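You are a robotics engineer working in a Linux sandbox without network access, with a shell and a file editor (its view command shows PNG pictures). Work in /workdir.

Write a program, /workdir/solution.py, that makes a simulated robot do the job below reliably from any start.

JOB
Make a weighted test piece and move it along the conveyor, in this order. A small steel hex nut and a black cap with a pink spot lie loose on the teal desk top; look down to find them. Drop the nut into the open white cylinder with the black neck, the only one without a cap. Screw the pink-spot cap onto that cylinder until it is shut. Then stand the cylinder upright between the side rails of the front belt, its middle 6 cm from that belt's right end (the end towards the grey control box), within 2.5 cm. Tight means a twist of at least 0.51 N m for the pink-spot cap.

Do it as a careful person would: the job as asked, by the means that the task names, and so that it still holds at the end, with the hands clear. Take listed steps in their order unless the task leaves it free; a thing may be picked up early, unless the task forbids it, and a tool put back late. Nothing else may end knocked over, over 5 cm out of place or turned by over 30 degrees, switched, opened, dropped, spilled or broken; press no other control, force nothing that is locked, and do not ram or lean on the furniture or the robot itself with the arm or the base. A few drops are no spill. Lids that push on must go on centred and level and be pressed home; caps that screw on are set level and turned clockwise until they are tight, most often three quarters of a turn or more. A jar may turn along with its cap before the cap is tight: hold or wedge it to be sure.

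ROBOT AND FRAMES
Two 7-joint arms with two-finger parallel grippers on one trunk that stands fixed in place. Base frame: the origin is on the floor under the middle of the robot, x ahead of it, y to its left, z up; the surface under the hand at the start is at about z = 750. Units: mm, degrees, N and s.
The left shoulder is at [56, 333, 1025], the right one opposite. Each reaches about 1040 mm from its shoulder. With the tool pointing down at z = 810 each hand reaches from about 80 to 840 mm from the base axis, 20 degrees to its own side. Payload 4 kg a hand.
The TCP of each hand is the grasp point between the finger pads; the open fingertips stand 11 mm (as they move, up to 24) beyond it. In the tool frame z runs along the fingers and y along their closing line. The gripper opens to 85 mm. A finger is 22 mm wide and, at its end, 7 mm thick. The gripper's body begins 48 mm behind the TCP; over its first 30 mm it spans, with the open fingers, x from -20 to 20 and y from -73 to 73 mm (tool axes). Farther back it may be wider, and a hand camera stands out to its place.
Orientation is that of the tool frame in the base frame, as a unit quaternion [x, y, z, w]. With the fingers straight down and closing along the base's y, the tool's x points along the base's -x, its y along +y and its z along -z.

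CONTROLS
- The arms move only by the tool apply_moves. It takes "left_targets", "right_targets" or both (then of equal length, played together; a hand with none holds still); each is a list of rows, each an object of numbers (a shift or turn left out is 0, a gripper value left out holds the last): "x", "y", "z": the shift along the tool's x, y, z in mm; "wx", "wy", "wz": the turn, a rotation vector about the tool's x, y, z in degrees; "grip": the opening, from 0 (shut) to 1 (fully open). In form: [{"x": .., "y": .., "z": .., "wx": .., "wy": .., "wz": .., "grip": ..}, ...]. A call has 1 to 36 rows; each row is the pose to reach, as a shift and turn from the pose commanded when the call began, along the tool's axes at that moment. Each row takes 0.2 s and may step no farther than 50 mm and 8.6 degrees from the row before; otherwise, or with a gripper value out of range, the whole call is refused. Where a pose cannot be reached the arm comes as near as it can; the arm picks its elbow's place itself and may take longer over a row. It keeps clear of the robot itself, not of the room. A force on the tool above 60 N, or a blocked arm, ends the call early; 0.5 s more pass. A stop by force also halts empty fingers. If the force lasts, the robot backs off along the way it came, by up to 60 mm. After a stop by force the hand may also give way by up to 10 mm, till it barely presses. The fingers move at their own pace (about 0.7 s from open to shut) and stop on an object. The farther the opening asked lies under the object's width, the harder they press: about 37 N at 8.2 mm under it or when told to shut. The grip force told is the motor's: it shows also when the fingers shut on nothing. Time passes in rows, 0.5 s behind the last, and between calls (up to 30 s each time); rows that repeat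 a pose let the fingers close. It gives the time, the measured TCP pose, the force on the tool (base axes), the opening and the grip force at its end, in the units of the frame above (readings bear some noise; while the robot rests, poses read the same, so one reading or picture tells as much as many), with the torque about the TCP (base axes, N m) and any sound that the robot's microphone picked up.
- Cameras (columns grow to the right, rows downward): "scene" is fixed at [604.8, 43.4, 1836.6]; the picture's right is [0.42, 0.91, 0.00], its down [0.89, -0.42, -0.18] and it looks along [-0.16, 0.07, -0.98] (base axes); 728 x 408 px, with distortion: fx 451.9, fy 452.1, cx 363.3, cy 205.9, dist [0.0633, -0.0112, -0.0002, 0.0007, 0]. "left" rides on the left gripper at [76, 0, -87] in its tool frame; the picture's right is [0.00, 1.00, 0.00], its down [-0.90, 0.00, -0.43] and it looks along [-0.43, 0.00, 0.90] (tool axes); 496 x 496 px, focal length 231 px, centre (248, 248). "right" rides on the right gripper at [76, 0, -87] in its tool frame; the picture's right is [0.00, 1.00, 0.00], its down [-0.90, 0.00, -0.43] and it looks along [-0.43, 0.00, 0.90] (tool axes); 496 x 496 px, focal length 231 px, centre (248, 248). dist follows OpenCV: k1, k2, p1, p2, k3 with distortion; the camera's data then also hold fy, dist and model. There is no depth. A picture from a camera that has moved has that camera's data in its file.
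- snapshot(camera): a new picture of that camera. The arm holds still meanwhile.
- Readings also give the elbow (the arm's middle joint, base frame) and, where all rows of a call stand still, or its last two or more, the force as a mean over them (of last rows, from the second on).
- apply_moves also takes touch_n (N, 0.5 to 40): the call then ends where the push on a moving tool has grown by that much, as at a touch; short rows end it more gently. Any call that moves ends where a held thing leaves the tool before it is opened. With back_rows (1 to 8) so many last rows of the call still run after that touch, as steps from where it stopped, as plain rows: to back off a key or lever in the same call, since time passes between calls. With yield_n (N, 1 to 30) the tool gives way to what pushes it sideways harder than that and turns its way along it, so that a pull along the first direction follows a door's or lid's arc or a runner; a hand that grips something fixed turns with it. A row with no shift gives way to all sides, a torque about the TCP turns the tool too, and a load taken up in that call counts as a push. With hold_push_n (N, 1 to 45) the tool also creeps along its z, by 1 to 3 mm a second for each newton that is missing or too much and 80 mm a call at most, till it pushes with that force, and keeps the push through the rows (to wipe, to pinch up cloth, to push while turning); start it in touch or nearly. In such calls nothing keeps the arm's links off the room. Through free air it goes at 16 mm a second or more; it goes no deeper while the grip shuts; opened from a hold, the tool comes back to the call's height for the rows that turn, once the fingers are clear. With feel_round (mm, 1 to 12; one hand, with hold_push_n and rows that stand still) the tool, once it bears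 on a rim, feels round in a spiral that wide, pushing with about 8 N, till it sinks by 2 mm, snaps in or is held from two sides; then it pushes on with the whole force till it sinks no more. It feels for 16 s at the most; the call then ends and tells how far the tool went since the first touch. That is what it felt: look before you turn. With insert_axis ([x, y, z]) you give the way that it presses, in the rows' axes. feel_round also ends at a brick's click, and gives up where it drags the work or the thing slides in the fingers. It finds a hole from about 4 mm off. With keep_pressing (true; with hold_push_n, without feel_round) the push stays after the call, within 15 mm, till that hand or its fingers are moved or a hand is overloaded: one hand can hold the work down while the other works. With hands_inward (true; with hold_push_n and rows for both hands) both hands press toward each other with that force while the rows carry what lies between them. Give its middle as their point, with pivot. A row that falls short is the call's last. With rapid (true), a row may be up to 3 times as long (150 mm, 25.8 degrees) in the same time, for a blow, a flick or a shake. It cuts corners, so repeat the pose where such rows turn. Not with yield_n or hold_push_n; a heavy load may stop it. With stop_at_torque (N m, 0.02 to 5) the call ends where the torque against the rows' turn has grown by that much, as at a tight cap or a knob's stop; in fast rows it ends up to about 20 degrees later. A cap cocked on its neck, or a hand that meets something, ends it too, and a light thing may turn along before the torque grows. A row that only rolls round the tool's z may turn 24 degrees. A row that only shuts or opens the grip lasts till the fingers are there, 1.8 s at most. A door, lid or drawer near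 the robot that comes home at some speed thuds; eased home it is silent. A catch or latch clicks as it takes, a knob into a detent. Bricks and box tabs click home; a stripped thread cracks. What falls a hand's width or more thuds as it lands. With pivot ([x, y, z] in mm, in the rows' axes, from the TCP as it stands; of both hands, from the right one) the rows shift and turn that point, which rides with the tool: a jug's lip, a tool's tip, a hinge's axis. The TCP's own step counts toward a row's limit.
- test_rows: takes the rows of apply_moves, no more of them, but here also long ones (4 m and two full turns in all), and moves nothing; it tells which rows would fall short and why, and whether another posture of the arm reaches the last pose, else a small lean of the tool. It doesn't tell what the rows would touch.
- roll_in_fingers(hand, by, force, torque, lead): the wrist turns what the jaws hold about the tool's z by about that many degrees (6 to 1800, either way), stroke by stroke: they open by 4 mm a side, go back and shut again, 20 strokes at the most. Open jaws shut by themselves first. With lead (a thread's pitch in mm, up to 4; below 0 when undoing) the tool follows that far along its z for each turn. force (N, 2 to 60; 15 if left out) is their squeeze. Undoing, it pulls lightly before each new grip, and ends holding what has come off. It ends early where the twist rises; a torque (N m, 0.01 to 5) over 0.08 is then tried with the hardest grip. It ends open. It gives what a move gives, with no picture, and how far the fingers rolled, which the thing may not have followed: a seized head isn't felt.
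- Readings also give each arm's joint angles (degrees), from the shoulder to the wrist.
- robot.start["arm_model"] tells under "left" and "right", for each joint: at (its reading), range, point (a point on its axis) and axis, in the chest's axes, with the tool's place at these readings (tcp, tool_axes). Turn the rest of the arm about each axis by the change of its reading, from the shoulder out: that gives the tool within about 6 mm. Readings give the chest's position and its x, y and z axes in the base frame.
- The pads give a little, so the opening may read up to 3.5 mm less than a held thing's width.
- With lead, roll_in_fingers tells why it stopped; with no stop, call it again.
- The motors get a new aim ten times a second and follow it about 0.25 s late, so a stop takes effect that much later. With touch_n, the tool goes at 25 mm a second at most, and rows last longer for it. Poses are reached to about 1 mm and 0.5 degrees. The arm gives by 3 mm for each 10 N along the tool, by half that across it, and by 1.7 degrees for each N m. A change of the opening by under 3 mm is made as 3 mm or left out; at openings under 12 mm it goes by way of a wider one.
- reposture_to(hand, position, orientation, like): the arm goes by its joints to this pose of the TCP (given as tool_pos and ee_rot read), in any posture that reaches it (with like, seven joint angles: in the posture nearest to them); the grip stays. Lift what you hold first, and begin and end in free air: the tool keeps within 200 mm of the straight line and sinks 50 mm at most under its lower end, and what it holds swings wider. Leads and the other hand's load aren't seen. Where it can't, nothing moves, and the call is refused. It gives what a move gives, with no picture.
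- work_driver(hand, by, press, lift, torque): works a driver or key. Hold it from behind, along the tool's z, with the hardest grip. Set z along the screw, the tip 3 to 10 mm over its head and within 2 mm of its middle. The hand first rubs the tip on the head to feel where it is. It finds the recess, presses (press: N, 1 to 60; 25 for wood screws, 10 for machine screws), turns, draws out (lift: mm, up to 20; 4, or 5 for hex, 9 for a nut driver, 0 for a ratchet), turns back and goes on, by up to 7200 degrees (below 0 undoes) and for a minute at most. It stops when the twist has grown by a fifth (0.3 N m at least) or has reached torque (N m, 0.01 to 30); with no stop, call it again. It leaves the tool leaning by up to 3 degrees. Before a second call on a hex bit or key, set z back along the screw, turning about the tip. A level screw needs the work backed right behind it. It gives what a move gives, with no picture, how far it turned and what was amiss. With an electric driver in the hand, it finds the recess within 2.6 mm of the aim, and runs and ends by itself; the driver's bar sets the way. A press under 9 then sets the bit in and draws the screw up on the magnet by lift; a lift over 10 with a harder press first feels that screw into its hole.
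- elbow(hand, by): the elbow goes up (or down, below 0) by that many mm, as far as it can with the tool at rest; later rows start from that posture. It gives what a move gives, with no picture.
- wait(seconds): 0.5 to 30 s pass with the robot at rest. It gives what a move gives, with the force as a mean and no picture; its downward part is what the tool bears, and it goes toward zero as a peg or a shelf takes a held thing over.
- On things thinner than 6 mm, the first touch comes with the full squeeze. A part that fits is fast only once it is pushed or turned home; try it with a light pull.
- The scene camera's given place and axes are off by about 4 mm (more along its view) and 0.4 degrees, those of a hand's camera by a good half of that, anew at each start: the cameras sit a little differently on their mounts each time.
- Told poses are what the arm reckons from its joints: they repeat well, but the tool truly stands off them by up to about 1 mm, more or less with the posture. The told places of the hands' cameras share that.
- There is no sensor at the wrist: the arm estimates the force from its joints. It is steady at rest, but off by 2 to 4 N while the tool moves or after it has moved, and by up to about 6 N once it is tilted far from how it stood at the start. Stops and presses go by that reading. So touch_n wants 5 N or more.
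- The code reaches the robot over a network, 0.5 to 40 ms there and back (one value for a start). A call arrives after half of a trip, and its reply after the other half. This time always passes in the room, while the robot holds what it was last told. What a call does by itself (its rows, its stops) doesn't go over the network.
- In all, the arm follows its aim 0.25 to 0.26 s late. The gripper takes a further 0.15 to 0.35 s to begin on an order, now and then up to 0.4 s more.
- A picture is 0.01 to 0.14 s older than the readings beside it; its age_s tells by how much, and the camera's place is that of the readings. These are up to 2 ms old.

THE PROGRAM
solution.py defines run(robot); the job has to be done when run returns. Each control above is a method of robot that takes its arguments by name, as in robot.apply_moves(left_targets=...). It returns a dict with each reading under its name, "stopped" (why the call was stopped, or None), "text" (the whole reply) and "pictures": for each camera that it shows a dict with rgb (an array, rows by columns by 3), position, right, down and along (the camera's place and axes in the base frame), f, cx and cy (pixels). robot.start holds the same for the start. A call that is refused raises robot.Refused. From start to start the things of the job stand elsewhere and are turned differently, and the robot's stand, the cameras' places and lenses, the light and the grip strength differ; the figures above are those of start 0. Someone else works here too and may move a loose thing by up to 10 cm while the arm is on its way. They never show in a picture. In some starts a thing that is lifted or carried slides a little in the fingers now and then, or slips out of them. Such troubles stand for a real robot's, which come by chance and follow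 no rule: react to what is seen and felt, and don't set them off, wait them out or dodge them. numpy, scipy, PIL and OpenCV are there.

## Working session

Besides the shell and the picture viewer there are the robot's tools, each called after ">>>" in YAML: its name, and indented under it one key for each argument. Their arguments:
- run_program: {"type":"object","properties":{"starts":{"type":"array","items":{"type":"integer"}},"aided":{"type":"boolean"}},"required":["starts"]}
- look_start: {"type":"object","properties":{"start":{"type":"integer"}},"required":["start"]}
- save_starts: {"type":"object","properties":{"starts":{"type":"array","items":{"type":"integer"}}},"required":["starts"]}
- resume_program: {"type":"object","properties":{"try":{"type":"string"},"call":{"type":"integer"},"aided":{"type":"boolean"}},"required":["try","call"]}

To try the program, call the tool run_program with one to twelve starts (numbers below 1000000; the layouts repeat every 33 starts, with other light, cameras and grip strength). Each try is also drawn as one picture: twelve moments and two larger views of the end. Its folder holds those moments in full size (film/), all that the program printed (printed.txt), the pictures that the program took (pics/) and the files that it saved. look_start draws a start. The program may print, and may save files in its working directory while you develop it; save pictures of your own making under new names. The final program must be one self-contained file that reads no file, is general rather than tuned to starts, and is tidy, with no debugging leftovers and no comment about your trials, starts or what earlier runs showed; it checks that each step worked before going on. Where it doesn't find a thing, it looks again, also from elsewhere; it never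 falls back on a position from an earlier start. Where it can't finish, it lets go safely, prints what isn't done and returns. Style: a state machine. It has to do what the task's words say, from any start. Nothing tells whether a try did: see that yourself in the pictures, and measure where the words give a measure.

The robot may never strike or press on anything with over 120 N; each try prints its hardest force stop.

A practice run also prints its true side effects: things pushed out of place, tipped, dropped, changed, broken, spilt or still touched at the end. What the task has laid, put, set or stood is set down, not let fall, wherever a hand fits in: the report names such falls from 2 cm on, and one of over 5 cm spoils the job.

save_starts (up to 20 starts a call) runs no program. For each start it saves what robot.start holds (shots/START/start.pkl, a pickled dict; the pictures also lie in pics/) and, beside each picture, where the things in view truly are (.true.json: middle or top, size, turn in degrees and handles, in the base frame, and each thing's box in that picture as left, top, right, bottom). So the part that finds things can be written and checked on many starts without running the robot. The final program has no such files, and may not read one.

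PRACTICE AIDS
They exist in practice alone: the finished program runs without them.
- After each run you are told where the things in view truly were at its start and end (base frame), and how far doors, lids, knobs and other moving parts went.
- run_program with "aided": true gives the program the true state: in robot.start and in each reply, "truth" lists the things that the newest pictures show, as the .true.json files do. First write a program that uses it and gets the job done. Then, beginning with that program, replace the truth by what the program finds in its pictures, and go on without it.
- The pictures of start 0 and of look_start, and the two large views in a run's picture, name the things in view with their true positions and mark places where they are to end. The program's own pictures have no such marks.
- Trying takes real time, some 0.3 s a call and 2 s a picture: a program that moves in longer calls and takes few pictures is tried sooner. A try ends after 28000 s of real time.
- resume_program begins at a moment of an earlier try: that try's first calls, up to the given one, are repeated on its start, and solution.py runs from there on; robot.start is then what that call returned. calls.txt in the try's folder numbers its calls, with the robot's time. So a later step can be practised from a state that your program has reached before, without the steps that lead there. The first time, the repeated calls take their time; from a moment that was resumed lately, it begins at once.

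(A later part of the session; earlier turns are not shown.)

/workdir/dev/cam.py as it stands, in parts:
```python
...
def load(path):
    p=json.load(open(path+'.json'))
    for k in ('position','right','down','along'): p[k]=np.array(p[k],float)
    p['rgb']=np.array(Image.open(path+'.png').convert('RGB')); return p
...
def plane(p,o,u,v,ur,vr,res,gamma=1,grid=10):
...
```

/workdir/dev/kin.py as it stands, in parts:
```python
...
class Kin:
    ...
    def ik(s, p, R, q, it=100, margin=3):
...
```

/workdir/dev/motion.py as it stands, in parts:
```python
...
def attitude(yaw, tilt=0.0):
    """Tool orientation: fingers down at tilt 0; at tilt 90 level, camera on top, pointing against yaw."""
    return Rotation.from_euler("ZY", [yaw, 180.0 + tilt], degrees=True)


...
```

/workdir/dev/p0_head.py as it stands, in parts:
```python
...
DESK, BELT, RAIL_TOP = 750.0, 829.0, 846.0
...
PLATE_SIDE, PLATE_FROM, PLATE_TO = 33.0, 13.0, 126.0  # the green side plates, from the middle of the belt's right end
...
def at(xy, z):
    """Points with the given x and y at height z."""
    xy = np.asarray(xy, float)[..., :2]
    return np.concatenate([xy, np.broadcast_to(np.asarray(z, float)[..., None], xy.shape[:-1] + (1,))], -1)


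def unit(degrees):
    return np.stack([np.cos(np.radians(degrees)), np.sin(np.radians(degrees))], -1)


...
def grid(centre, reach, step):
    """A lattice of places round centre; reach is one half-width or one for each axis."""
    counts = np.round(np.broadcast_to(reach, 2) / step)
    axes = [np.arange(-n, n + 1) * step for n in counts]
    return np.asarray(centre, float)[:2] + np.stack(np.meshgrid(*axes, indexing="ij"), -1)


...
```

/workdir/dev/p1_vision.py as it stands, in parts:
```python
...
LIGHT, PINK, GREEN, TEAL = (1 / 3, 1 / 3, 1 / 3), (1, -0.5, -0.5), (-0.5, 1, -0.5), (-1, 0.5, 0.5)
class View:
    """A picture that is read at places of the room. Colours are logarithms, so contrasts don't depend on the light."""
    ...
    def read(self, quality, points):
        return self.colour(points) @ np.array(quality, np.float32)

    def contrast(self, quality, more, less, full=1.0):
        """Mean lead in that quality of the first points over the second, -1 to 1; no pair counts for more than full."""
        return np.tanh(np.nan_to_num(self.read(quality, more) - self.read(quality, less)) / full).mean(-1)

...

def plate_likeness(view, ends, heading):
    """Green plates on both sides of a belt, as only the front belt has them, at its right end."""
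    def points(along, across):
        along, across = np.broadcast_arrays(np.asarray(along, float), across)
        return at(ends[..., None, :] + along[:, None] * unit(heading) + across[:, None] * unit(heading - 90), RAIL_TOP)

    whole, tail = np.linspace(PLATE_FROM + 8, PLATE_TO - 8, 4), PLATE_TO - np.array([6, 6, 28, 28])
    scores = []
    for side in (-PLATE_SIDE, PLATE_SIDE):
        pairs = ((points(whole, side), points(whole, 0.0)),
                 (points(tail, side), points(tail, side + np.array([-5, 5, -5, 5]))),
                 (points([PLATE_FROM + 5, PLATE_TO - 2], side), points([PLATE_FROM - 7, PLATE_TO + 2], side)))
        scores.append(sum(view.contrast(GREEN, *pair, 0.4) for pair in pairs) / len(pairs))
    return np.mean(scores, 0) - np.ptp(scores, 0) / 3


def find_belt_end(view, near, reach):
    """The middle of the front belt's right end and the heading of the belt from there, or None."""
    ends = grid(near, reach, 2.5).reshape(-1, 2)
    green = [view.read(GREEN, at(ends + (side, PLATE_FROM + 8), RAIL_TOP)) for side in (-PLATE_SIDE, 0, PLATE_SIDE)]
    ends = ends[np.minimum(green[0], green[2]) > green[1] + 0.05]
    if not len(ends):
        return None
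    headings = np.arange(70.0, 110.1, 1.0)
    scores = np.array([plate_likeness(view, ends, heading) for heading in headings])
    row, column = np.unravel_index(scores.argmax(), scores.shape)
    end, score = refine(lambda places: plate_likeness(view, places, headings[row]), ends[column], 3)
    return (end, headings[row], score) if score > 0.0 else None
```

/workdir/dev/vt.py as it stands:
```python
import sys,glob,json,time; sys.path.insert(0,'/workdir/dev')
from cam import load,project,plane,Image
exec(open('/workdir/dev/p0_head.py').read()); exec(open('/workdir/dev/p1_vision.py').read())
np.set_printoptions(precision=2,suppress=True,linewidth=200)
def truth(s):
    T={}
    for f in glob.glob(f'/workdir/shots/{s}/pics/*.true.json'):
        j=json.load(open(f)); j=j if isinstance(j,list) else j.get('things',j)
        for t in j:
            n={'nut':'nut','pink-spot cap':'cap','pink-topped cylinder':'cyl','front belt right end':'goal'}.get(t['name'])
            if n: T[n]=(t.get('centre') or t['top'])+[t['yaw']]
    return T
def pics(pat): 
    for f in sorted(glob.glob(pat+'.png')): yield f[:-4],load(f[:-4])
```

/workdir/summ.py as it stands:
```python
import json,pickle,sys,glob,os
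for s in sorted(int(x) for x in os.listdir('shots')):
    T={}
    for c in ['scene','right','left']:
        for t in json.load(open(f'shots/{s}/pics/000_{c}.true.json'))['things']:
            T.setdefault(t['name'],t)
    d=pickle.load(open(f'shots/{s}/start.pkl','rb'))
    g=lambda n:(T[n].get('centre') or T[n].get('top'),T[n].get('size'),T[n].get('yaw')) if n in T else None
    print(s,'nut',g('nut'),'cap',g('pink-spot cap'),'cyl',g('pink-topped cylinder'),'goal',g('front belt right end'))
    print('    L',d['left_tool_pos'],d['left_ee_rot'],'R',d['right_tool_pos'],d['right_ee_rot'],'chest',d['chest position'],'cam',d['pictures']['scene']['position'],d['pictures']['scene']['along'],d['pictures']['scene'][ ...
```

```bash
cd /workdir && python3 - <<'E'
s=open('dev/p1_vision.py').read()
a=s.index("def plate_likeness"); b=s.index("def find_belt_end")
s=s[:a]+'''def belt_end_likeness(view, ends, heading):
    """Green plates on both sides, as only the front belt's right end has them, and purple rails running on from there."""
    def points(along, across):
        along, across = np.broadcast_arrays(np.asarray(along, float), across)
        return at(ends[..., None, :] + along[:, None] * unit(heading) + across[:, None] * unit(heading - 90), RAIL_TOP)

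    plate, tail = np.linspace(PLATE_FROM + 8, PLATE_TO - 8, 4), PLATE_TO - np.array([6, 6, 28, 28])
    rail = PLATE_TO + np.linspace(20, 200, 6)
    scores = []
    for side in (-PLATE_SIDE, PLATE_SIDE):
        pairs = ((points(plate, side), points(plate, 0.0)),
                 (points(tail, side), points(tail, side + np.array([-5, 5, -5, 5]))),
                 (points([PLATE_FROM + 5, PLATE_TO - 2], side), points([PLATE_FROM - 7, PLATE_TO + 2], side)),
                 (points(rail, side), points(rail, side - math.copysign(5.5, side))))
        scores.append(sum(view.contrast(GREEN, *pair, 0.3) for pair in pairs) / len(pairs))
    return np.mean(scores, 0) - np.ptp(scores, 0) / 3


'''+s[b:].replace('plate_likeness','belt_end_likeness')
open('dev/p1_vision.py','w').write(s)
E
cat > /tmp/t.py <<'E'
exec(open('/workdir/dev/vt.py').read())
for s in range(33):
    T=truth(s); o=[]
    if 'cyl' not in T: print(s,T); continue
    T.setdefault('cap',[T['cyl'][0]-180,T['cyl'][1]-359])
    for f,p in pics(f'shots/{s}/pics/000_*'):
        v=View(p); gx=T['cyl'][0]-2; gy=T['cyl'][1]-419
        pl=grid([(gx-112+170)/2,-100],[(gx-112-170)/2,520],2); w=f.split('_')[-1][0]
        for n,fn in (('nut',nut_likeness),('cap',cap_likeness)):
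            if w=='l': break
            sc=np.nan_to_num(fn(v,pl),nan=0); near=np.linalg.norm(pl-T[n][:2],axis=-1)<25
            w+=f' {100*sc[near].max():2.0f}/{100*sc[~near].max():2.0f}'
        r=find_belt_end(v,[700,0],500)
        w+=f' b {r[0][0]-gx:.0f} {r[0][1]-gy+60:.0f} {r[1]:.0f} {r[2]:.2f}' if r else ''
        o.append(w)
    print(f'{s:2d}',' | '.join(o))
E
time python3 /tmp/t.py
```

```text
 0 l b -10 -2 88 0.30 | r 60/ 5 68/ 1 b -5 1 89 0.38 | s 50/15 60/ 7 b 8 -4 90 0.36
 1 l b -8 2 88 0.35 | r 39/10 62/ 3 b -6 1 88 0.39 | s 53/18 71/ 4 b -7 -0 90 0.48
 2 l b -63 367 87 0.24 | r 26/ 5 65/ 0 b -8 1 88 0.39 | s 42/17 66/ 6 b -7 2 90 0.46
 3 l b -8 2 89 0.38 | r 62/ 5 61/ 3 b -7 -1 89 0.35 | s 70/15 60/ 7 b -2 0 90 0.52
 4 l b -5 1 89 0.34 | r 49/12 64/ 2 b -7 -2 89 0.38 | s 54/11 65/ 5 b 3 1 89 0.36
 5 l b -8 2 99 0.28 | r 50/10 49/ 3 b -7 -1 89 0.35 | s 54/ 8 57/ 1 b -0 -2 90 0.47
 6 l b -5 6 89 0.45 | r 63/ 7 75/ 2 b -6 -2 88 0.43 | s 55/12 62/ 3 b -1 14 90 0.54
 7 l b -68 366 85 0.28 | r 56/ 7 80/ 1 b -7 3 87 0.39 | s 47/ 9 65/ 1 b 7 0 90 0.41
 8 l b -2 2 89 0.50 | r 60/11 74/ 3 b -6 1 90 0.46 | s  1/14 60/ 3 b -4 2 90 0.46
 9 l b -61 367 88 0.28 | r 21/ 7 50/ 1 b -11 1 88 0.32 | s 25/ 8 61/ 5 b -8 2 89 0.43
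10 l b -63 370 87 0.27 | r 33/ 8 46/ 3 b -6 -0 87 0.29 | s 69/15 56/ 3 b -6 4 89 0.41
11 l b -5 3 88 0.27 | r 44/10 65/ 1 b -4 -2 89 0.44 | s 36/ 9 71/ 2 b -2 4 90 0.38
12 l b -2 1 90 0.42 | r 58/ 6 61/ 1 b -6 -2 89 0.40 | s 54/ 9 61/ 1 b 5 4 90 0.50
13 l b -0 1 89 0.42 | r 44/ 8 82/ 2 b -6 -2 89 0.41 | s 42/31 66/ 5 b 0 2 90 0.47
14 l b -4 4 89 0.40 | r 66/10 75/ 4 b -10 -3 89 0.37 | s 55/14 67/ 2 b -1 2 89 0.52
15 l b -12 5 88 0.40 | r 22/ 6 53/ 3 b -9 -4 89 0.38 | s 43/12 73/ 9 b 6 -2 90 0.46
16 l b -1 -5 89 0.43 | r 50/ 6 64/ 3 b -6 -4 89 0.40 | s 48/15 63/ 4 b -5 -7 90 0.37
17 l b -4 -2 89 0.38 | r 25/ 8 73/ 1 b -5 -2 89 0.38 | s 29/ 9 74/ 2 b 1 -2 90 0.44
18 l b 1 -2 90 0.34 | r 51/ 6 75/ 3 b -4 1 89 0.42 | s 57/ 9 60/ 7 b -3 1 90 0.47
19 l b -4 3 90 0.35 | r 33/ 5 61/ 4 b -5 -2 89 0.36 | s 54/11 54/ 5 b 2 -6 91 0.51
20 l b -61 359 86 0.25 | r 29/ 9 65/ 1 b -6 1 89 0.42 | s 38/19 26/ 8 b -2 3 90 0.46
21 l b 2 0 90 0.35 | r 45/ 7 51/ 3 b -8 -0 89 0.33 | s 51/ 8 57/ 2 b 5 4 90 0.45
22 l b -8 -3 87 0.32 | r 39/ 5 57/ 4 b -4 -2 88 0.35 | s 45/17 58/ 4 b -1 -6 90 0.50
23 l b -12 0 88 0.30 | r 40/ 7 57/ 4 b -14 0 87 0.29 | s 45/ 7 66/ 4 b -14 -4 86 0.25
24 l b -10 11 88 0.37 | r 52/ 6 65/ 1 b -4 -1 89 0.38 | s 29/ 5 64/ 0 b -3 -1 90 0.45
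25 l b -7 8 90 0.33 | r 44/ 8 70/ 2 b -6 0 89 0.43 | s 36/ 9 69/11 b -8 -1 90 0.46
26 l b -10 3 89 0.36 | r 38/14 60/ 3 b -2 -1 89 0.37 | s 42/ 8 67/ 1 b 0 -0 90 0.49
27 l b -11 4 88 0.31 | r 48/ 6 48/ 2 b -18 -2 85 0.29 | s 61/21 65/ 3 b -4 8 90 0.44
28 l b -83 380 77 0.25 | r 44/ 6 65/ 2 b -6 -4 89 0.37 | s 46/21 57/ 2 b -2 3 89 0.34
29 l b -6 2 89 0.41 | r 58/ 7 68/ 2 b -3 4 89 0.46 | s 52/17 58/ 9 b -8 -1 90 0.36
30 l b 3 -1 89 0.39 | r 63/ 8 68/ 1 b -3 -4 89 0.40 | s 47/ 3 41/ 1 b -5 0 90 0.51
31 l b -8 3 88 0.36 | r 64/ 7 84/ 2 b -6 -4 89 0.43 | s 41/20 73/ 5 b -4 1 90 0.49
32 l b -10 4 88 0.35 | r 52/ 7 74/ 4 b -18 0 83 0.27 | s 62/20 71/ 6 b -2 -4 90 0.47
real	2m54.897s
user	3m1.846s
sys	0m5.475s
```

```bash
cd /workdir && cat dev/kin.py && cat > /tmp/t.py <<'E'
import pickle,numpy as np
np.set_printoptions(precision=0,suppress=True,linewidth=200)
L=[];R=[]
for s in range(33):
    d=pickle.load(open(f'shots/{s}/start.pkl','rb')); L.append(list(d['left_tool_pos'])+list(d['left_joint angles'])); R.append(list(d['right_tool_pos'])+list(d['right_joint angles']))
for A in (np.array(L),np.array(R)): print(A.min(0),A.max(0))
print(np.linalg.norm((np.array(L)-R)[:,:2],axis=1).min())
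print([k for k in d]); print(d['arm_model']['left'].keys() if isinstance(d['arm_model']['left'],dict) else d['arm_model']['left']); print(d['pictures']['scene'].keys())
E
python3 /tmp/t.py
```

```text
import numpy as np, pickle
from scipy.spatial.transform import Rotation as Rot
from scipy.optimize import least_squares
class Kin:
    def __init__(s, start, h):
        m = start['arm_model'][h]
        A = np.array(start['chest axes']).T; o = np.array(start['chest position'])
        s.q0 = np.array(m['at']); s.lim = np.array(m['range'])
        s.P = np.array(m['point']) @ A.T + o; s.A = np.array(m['axis']) @ A.T
        s.A /= np.linalg.norm(s.A, axis=1)[:, None]
        s.tcp = A @ np.array(m['tcp']) + o; s.R = A @ np.array(m['tool_axes']).T
    def fk(s, q):
        R = np.eye(3); t = np.zeros(3); pts = []; ax = []
        Rs = Rot.from_rotvec(s.A * np.radians(np.array(q) - s.q0)[:, None]).as_matrix()
        for i in range(7):
            pts.append(R @ s.P[i] + t); ax.append(R @ s.A[i])
            t = t + R @ (s.P[i] - Rs[i] @ s.P[i]); R = R @ Rs[i]
        return R @ s.tcp + t, R @ s.R, np.array(pts), np.array(ax)
    def ik(s, p, R, q, it=100, margin=3):
        q = np.array(q, float)
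        for _ in range(it):
            x, M, pts, ax = s.fk(q)
            e = np.r_[p - x, 300 * Rot.from_matrix(R @ M.T).as_rotvec()]
            if np.linalg.norm(e) < 0.3: break
            J = np.vstack([np.cross(ax, x - pts).T, 300 * ax.T])
            dq = J.T @ np.linalg.solve(J @ J.T + 100 * np.eye(6), e)
            dq = np.degrees(dq); dq *= min(1, 15 / abs(dq).max())
            q = np.clip(q + dq, s.lim[:, 0] + margin, s.lim[:, 1] - margin)
        return q, np.linalg.norm(e)
[ 305.  113. 1129.  -60.  -33. -106.   74.  -19.   90. -154.] [ 420.  381. 1217.  130.   28.   93.   92.   32.  110.  170.]
[ 356. -197. 1089.  -18.    7.  -50.   56.   -6.   84.  135.] [ 457.  -14. 1196.   60.   25.   26.   83.   12.  103.  148.]
269.0511661375955
['stopped', 'text', 'clock', 'left_tool_pos', 'left_ee_rot', 'left_force', 'left_wrist_torque', 'left_opening', 'left_finger_force', 'left_joint angles', 'left_elbow', 'right_tool_pos', 'right_ee_rot', 'right_force', 'right_wrist_torque', 'right_opening', 'right_finger_force', 'right_joint angles', 'right_elbow', 'chest position', 'chest axes', 'pictures', 'arm_model']
dict_keys(['at', 'range', 'point', 'axis', 'slides', 'tcp', 'tool_axes'])
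dict_keys(['position', 'right', 'down', 'along', 'f', 'cx', 'cy', 'fy', 'dist', 'model', 'age_s', 'rgb'])
```

```bash
cd /workdir && cat > /tmp/t.py <<'E'
import sys; sys.path.insert(0,'dev')
from kin import *
from motion import attitude,unit
np.set_printoptions(precision=0,suppress=True,linewidth=200)
d=pickle.load(open('shots/0/start.pkl','rb')); K=Kin(d,'left'); KR=Kin(d,'right'); print(K.lim.T)
for z in (773,830,950,1000,1060):
    o=[]
    for r in (150,200,250,600,640,660,680,700,720):
        q,e=K.ik(np.array([60+r,330,z]),attitude(180).as_matrix(),[0,30,0,70,0,80,0],300); o.append(f'{r}:{q[[1,3,5]]}{"X" if e>1 else ""}')
    print(z,*o)
for k,p,y,l in ((K,[420,400,1080],190,[10,10,0,88,0,82,0]),(KR,[400,-620,1080],140,[-40,10,0,88,0,82,0])):
    print(k.ik(np.array(p),attitude(y).as_matrix(),l))
print(KR.ik(np.array([620,-640,1100]),attitude(150,84).as_matrix(),[-30,20,0,120,0,-50,0]))
E
python3 /tmp/t.py; python3 summ.py | cut -c1-110 | head -40
```

```text
[[-175. -126. -175.    2. -175. -117. -175.]
 [ 175.  126.  175.  145.  175.  117.  175.]]
773 150:[ 18. 142.   3.]X 200:[ 26. 142.   3.]X 250:[ 29. 142.   9.]X 600:[55. 71. 54.] 640:[60. 59. 61.] 660:[63. 52. 65.] 680:[66. 44. 69.] 700:[70. 35. 75.] 720:[76. 22. 82.]
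830 150:[  7. 142.  22.]X 200:[ 13. 142.  21.]X 250:[ 17. 139.  24.] 600:[51. 68. 61.] 640:[56. 56. 68.] 660:[59. 49. 71.] 680:[63. 41. 76.] 700:[68. 31. 82.] 720:[74. 15. 90.]
950 150:[-16. 139.  57.] 200:[ -8. 133.  55.] 250:[ -0. 127.  54.] 600:[44. 58. 78.] 640:[51. 45. 85.] 660:[55. 36. 89.] 680:[61. 24. 95.] 700:[ 71.   5. 110.]X 720:[ 77.   5. 114.]X
1000 150:[-20. 131.  69.] 200:[-12. 126.  66.] 250:[ -5. 120.  65.] 600:[43. 51. 86.] 640:[51. 36. 93.] 660:[56. 25. 99.] 680:[ 67.   5. 113.]X 700:[ 73.   5. 114.]X 720:[ 80.   5. 114.]X
1060 150:[-23. 121.  82.] 200:[-15. 116.  79.] 250:[ -8. 111.  77.] 600:[43. 40. 97.] 640:[ 54.  18. 108.] 660:[ 64.   5. 114.]X 680:[ 71.   5. 114.]X 700:[ 78.   5. 114.]X 720:[ 85.   5. 114.]X
(array([-3.,  8., 10., 92., -1., 80.,  3.]), np.float64(0.002613113651844662))
(array([-40.,  19.,   1.,  78.,  -0.,  84.,   1.]), np.float64(0.048073336050043027))
(array([-28.,  25.,  -0., 126.,  -2., -55.,   1.]), np.float64(0.0540275759139217))
0 nut ([304.0, -63.0, 754.0], [19.0, 16.0, 8.0], 73.0) cap ([470.0, -70.0, 756.0], [37.0, 37.0, 12.0], -90.0) 
    L [383.9, 253.2, 1167.4] [0.0, 1.0, 0.0, 0.0] R [443.0, -122.9, 1088.9] [0.0, 1.0, 0.0, 0.0] chest [-0.1, 
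1 nut ([282.0, -227.0, 754.0], [19.0, 16.0, 8.0], 32.0) cap ([470.0, -70.0, 756.0], [37.0, 37.0, 12.0], -90.0)
    L [416.9, 194.4, 1128.8] [0.0, 1.0, 0.0, 0.0] R [369.0, -73.1, 1195.7] [-0.001, 1.0, 0.0, 0.001] chest [-0
2 nut ([358.0, -343.0, 754.0], [19.0, 16.0, 8.0], 16.0) cap ([420.0, -70.0, 756.0], [37.0, 37.0, 12.0], -90.0)
    L [333.5, 175.0, 1216.9] [0.0, 1.0, 0.001, -0.001] R [444.2, -117.3, 1118.6] [0.0, 1.0, 0.0, 0.0] chest [0
3 nut ([436.0, -128.0, 754.0], [19.0, 16.0, 8.0], -87.0) cap ([420.0, -70.0, 756.0], [37.0, 37.0, 12.0], -90.0
    L [399.6, 227.7, 1158.9] [0.001, 1.0, -0.001, 0.001] R [368.4, -77.1, 1157.0] [0.0, 1.0, 0.0, 0.0] chest [
4 nut ([382.0, -247.0, 754.0], [19.0, 16.0, 8.0], 92.0) cap ([420.0, -70.0, 756.0], [37.0, 37.0, 12.0], -90.0)
    L [409.4, 207.8, 1145.5] [0.0, 1.0, 0.0, -0.001] R [441.1, -129.4, 1116.8] [0.0, 1.0, 0.0, 0.0] chest [0.2
5 nut ([361.0, -228.0, 754.0], [19.0, 16.0, 8.0], -61.0) cap ([520.0, -70.0, 756.0], [37.0, 37.0, 12.0], -90.0
    L [385.0, 252.0, 1169.4] [0.0, 1.0, 0.0, 0.0] R [364.6, -93.5, 1148.1] [0.001, 1.0, 0.0, 0.001] chest [-0.
6 nut ([446.0, -112.0, 754.0], [19.0, 16.0, 8.0], 92.0) cap ([420.0, -70.0, 756.0], [37.0, 37.0, 12.0], -90.0)
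    L [404.0, 220.2, 1133.2] [0.001, 1.0, 0.0, 0.001] R [366.7, -85.0, 1154.9] [0.0, 1.0, 0.0, 0.0] chest [0.0
7 nut ([277.0, -257.0, 754.0], [19.0, 16.0, 8.0], 54.0) cap ([470.0, -120.0, 756.0], [37.0, 37.0, 12.0], -90.0
    L [346.6, 145.6, 1184.3] [0.0, 1.0, 0.0, 0.0] R [415.9, -196.6, 1115.5] [-0.001, 1.0, 0.0, 0.001] chest [-
8 nut ([397.0, -319.0, 754.0], [19.0, 16.0, 8.0], 42.0) cap ([420.0, -70.0, 756.0], [37.0, 37.0, 12.0], -90.0)
    L [397.5, 233.0, 1155.2] [-0.001, 1.0, -0.001, 0.0] R [441.2, -129.8, 1088.9] [0.0, 1.0, 0.0, 0.0] chest [
9 nut ([212.0, -159.0, 754.0], [19.0, 16.0, 8.0], 76.0) cap ([420.0, -70.0, 756.0], [37.0, 37.0, 12.0], -90.0)
    L [317.6, 202.8, 1199.6] [-0.001, 1.0, 0.0, 0.001] R [365.1, -90.5, 1195.5] [0.001, 1.0, 0.0, 0.0] chest [
10 nut ([329.0, -294.0, 754.0], [19.0, 16.0, 8.0], -30.0) cap None cyl ([650.0, 339.0, 864.0], [40.0, 40.0, 70
    L [397.0, 231.5, 1177.7] [0.0, 1.0, 0.0, 0.0] R [363.1, -97.4, 1188.7] [0.0, 1.0, 0.0, 0.0] chest [0.0, -0
11 nut ([376.0, -161.0, 754.0], [19.0, 16.0, 8.0], 32.0) cap ([420.0, -70.0, 756.0], [37.0, 37.0, 12.0], -90.0
    L [305.3, 219.7, 1216.0] [0.001, 1.0, 0.0, 0.001] R [444.3, -119.9, 1132.5] [0.001, 1.0, 0.0, 0.0] chest [
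12 nut ([428.0, -327.0, 754.0], [19.0, 16.0, 8.0], 95.0) cap ([420.0, -70.0, 756.0], [37.0, 37.0, 12.0], -90.0
    L [381.5, 256.8, 1135.3] [-0.001, 1.0, 0.0, 0.0] R [359.3, -112.8, 1182.3] [0.0, 1.0, 0.001, 0.001] chest 
13 nut ([280.0, -255.0, 754.0], [19.0, 16.0, 8.0], 51.0) cap ([470.0, -120.0, 756.0], [37.0, 37.0, 12.0], -90.
    L [397.8, 230.6, 1169.1] [-0.001, 1.0, 0.0, 0.001] R [357.7, -115.6, 1186.3] [0.0, 1.0, 0.0, 0.0] chest [-
14 nut ([410.0, -247.0, 754.0], [19.0, 16.0, 8.0], -91.0) cap ([470.0, -70.0, 756.0], [37.0, 37.0, 12.0], -90.
    L [405.9, 216.7, 1148.0] [0.0, 1.0, 0.0, 0.001] R [361.1, -105.7, 1150.0] [0.0, 1.0, 0.0, 0.0] chest [-0.1
15 nut ([436.0, 49.0, 754.0], [19.0, 16.0, 8.0], -167.0) cap ([470.0, -20.0, 756.0], [37.0, 37.0, 12.0], -90.0
    L [419.9, 345.1, 1150.5] [0.0, 1.0, 0.0, 0.0] R [456.7, -52.2, 1149.1] [0.0, 1.0, 0.0, 0.0] chest [0.1, -0
16 nut ([295.0, -31.0, 754.0], [19.0, 16.0, 8.0], -141.0) cap ([420.0, -70.0, 756.0], [37.0, 37.0, 12.0], -90.
    L [367.0, 277.2, 1198.6] [0.0, 1.0, -0.001, 0.001] R [370.8, -63.5, 1139.9] [0.0, 1.0, 0.0, 0.0] chest [0.
17 nut ([344.0, -181.0, 754.0], [19.0, 16.0, 8.0], -86.0) cap ([420.0, -20.0, 756.0], [37.0, 37.0, 12.0], -90.
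    L [375.2, 265.9, 1156.3] [0.0, 1.0, 0.0, 0.0] R [450.7, -88.1, 1089.4] [0.0, 1.0, 0.0, 0.001] chest [-0.0,
18 nut ([461.0, 10.0, 754.0], [19.0, 16.0, 8.0], 175.0) cap ([420.0, -20.0, 756.0], [37.0, 37.0, 12.0], -90.0)
    L [389.0, 380.9, 1169.3] [-0.001, 1.0, 0.002, 0.002] R [375.5, -14.3, 1089.2] [-0.002, 1.0, 0.0, 0.0] ches
19 nut ([341.0, 11.0, 754.0], [19.0, 16.0, 8.0], 87.0) cap ([420.0, -20.0, 756.0], [37.0, 37.0, 12.0], -90.0) 
    L [367.1, 277.1, 1151.7] [-0.002, 1.0, 0.001, 0.0] R [371.3, -59.7, 1137.9] [0.0, 1.0, 0.0, 0.0] chest [0.
```

```bash
cd /workdir && cat > /tmp/t.py <<'E'
exec(open('/workdir/dev/vt.py').read())
a=load('runs/012_start1/d01_survey_right'); b=load('runs/012_start1/d02_survey_right'); T=a['T']['goal']
rows=[]
for z in (790,810,830):
    rows.append(np.hstack([plane(p,[T[0],T[1],z],[0,1,0],[1,0,0],(-560,-150),(-190,0),.6,gamma=.8,grid=50) for p in (a,b)]))
Image.fromarray(np.vstack(rows)).save('/tmp/m.png')
j=json.load(open('shots/1/pics/000_right.true.json')); print([(t['name'],t.get('centre') or t.get('top'),t.get('size')) for t in (j if isinstance(j,list) else j['things'])])
E
python3 /tmp/t.py
```

```text
[('nut', [282.0, -227.0, 754.0], [19.0, 16.0, 8.0]), ('pink-topped cylinder', [650.0, 289.0, 864.0], [40.0, 40.0, 70.0]), ('front belt right end', [648.0, -130.0, 829.0], [72.0, 46.0]), ('pink-spot cap', [470.0, -70.0, 756.0], [37.0, 37.0, 12.0])]
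```

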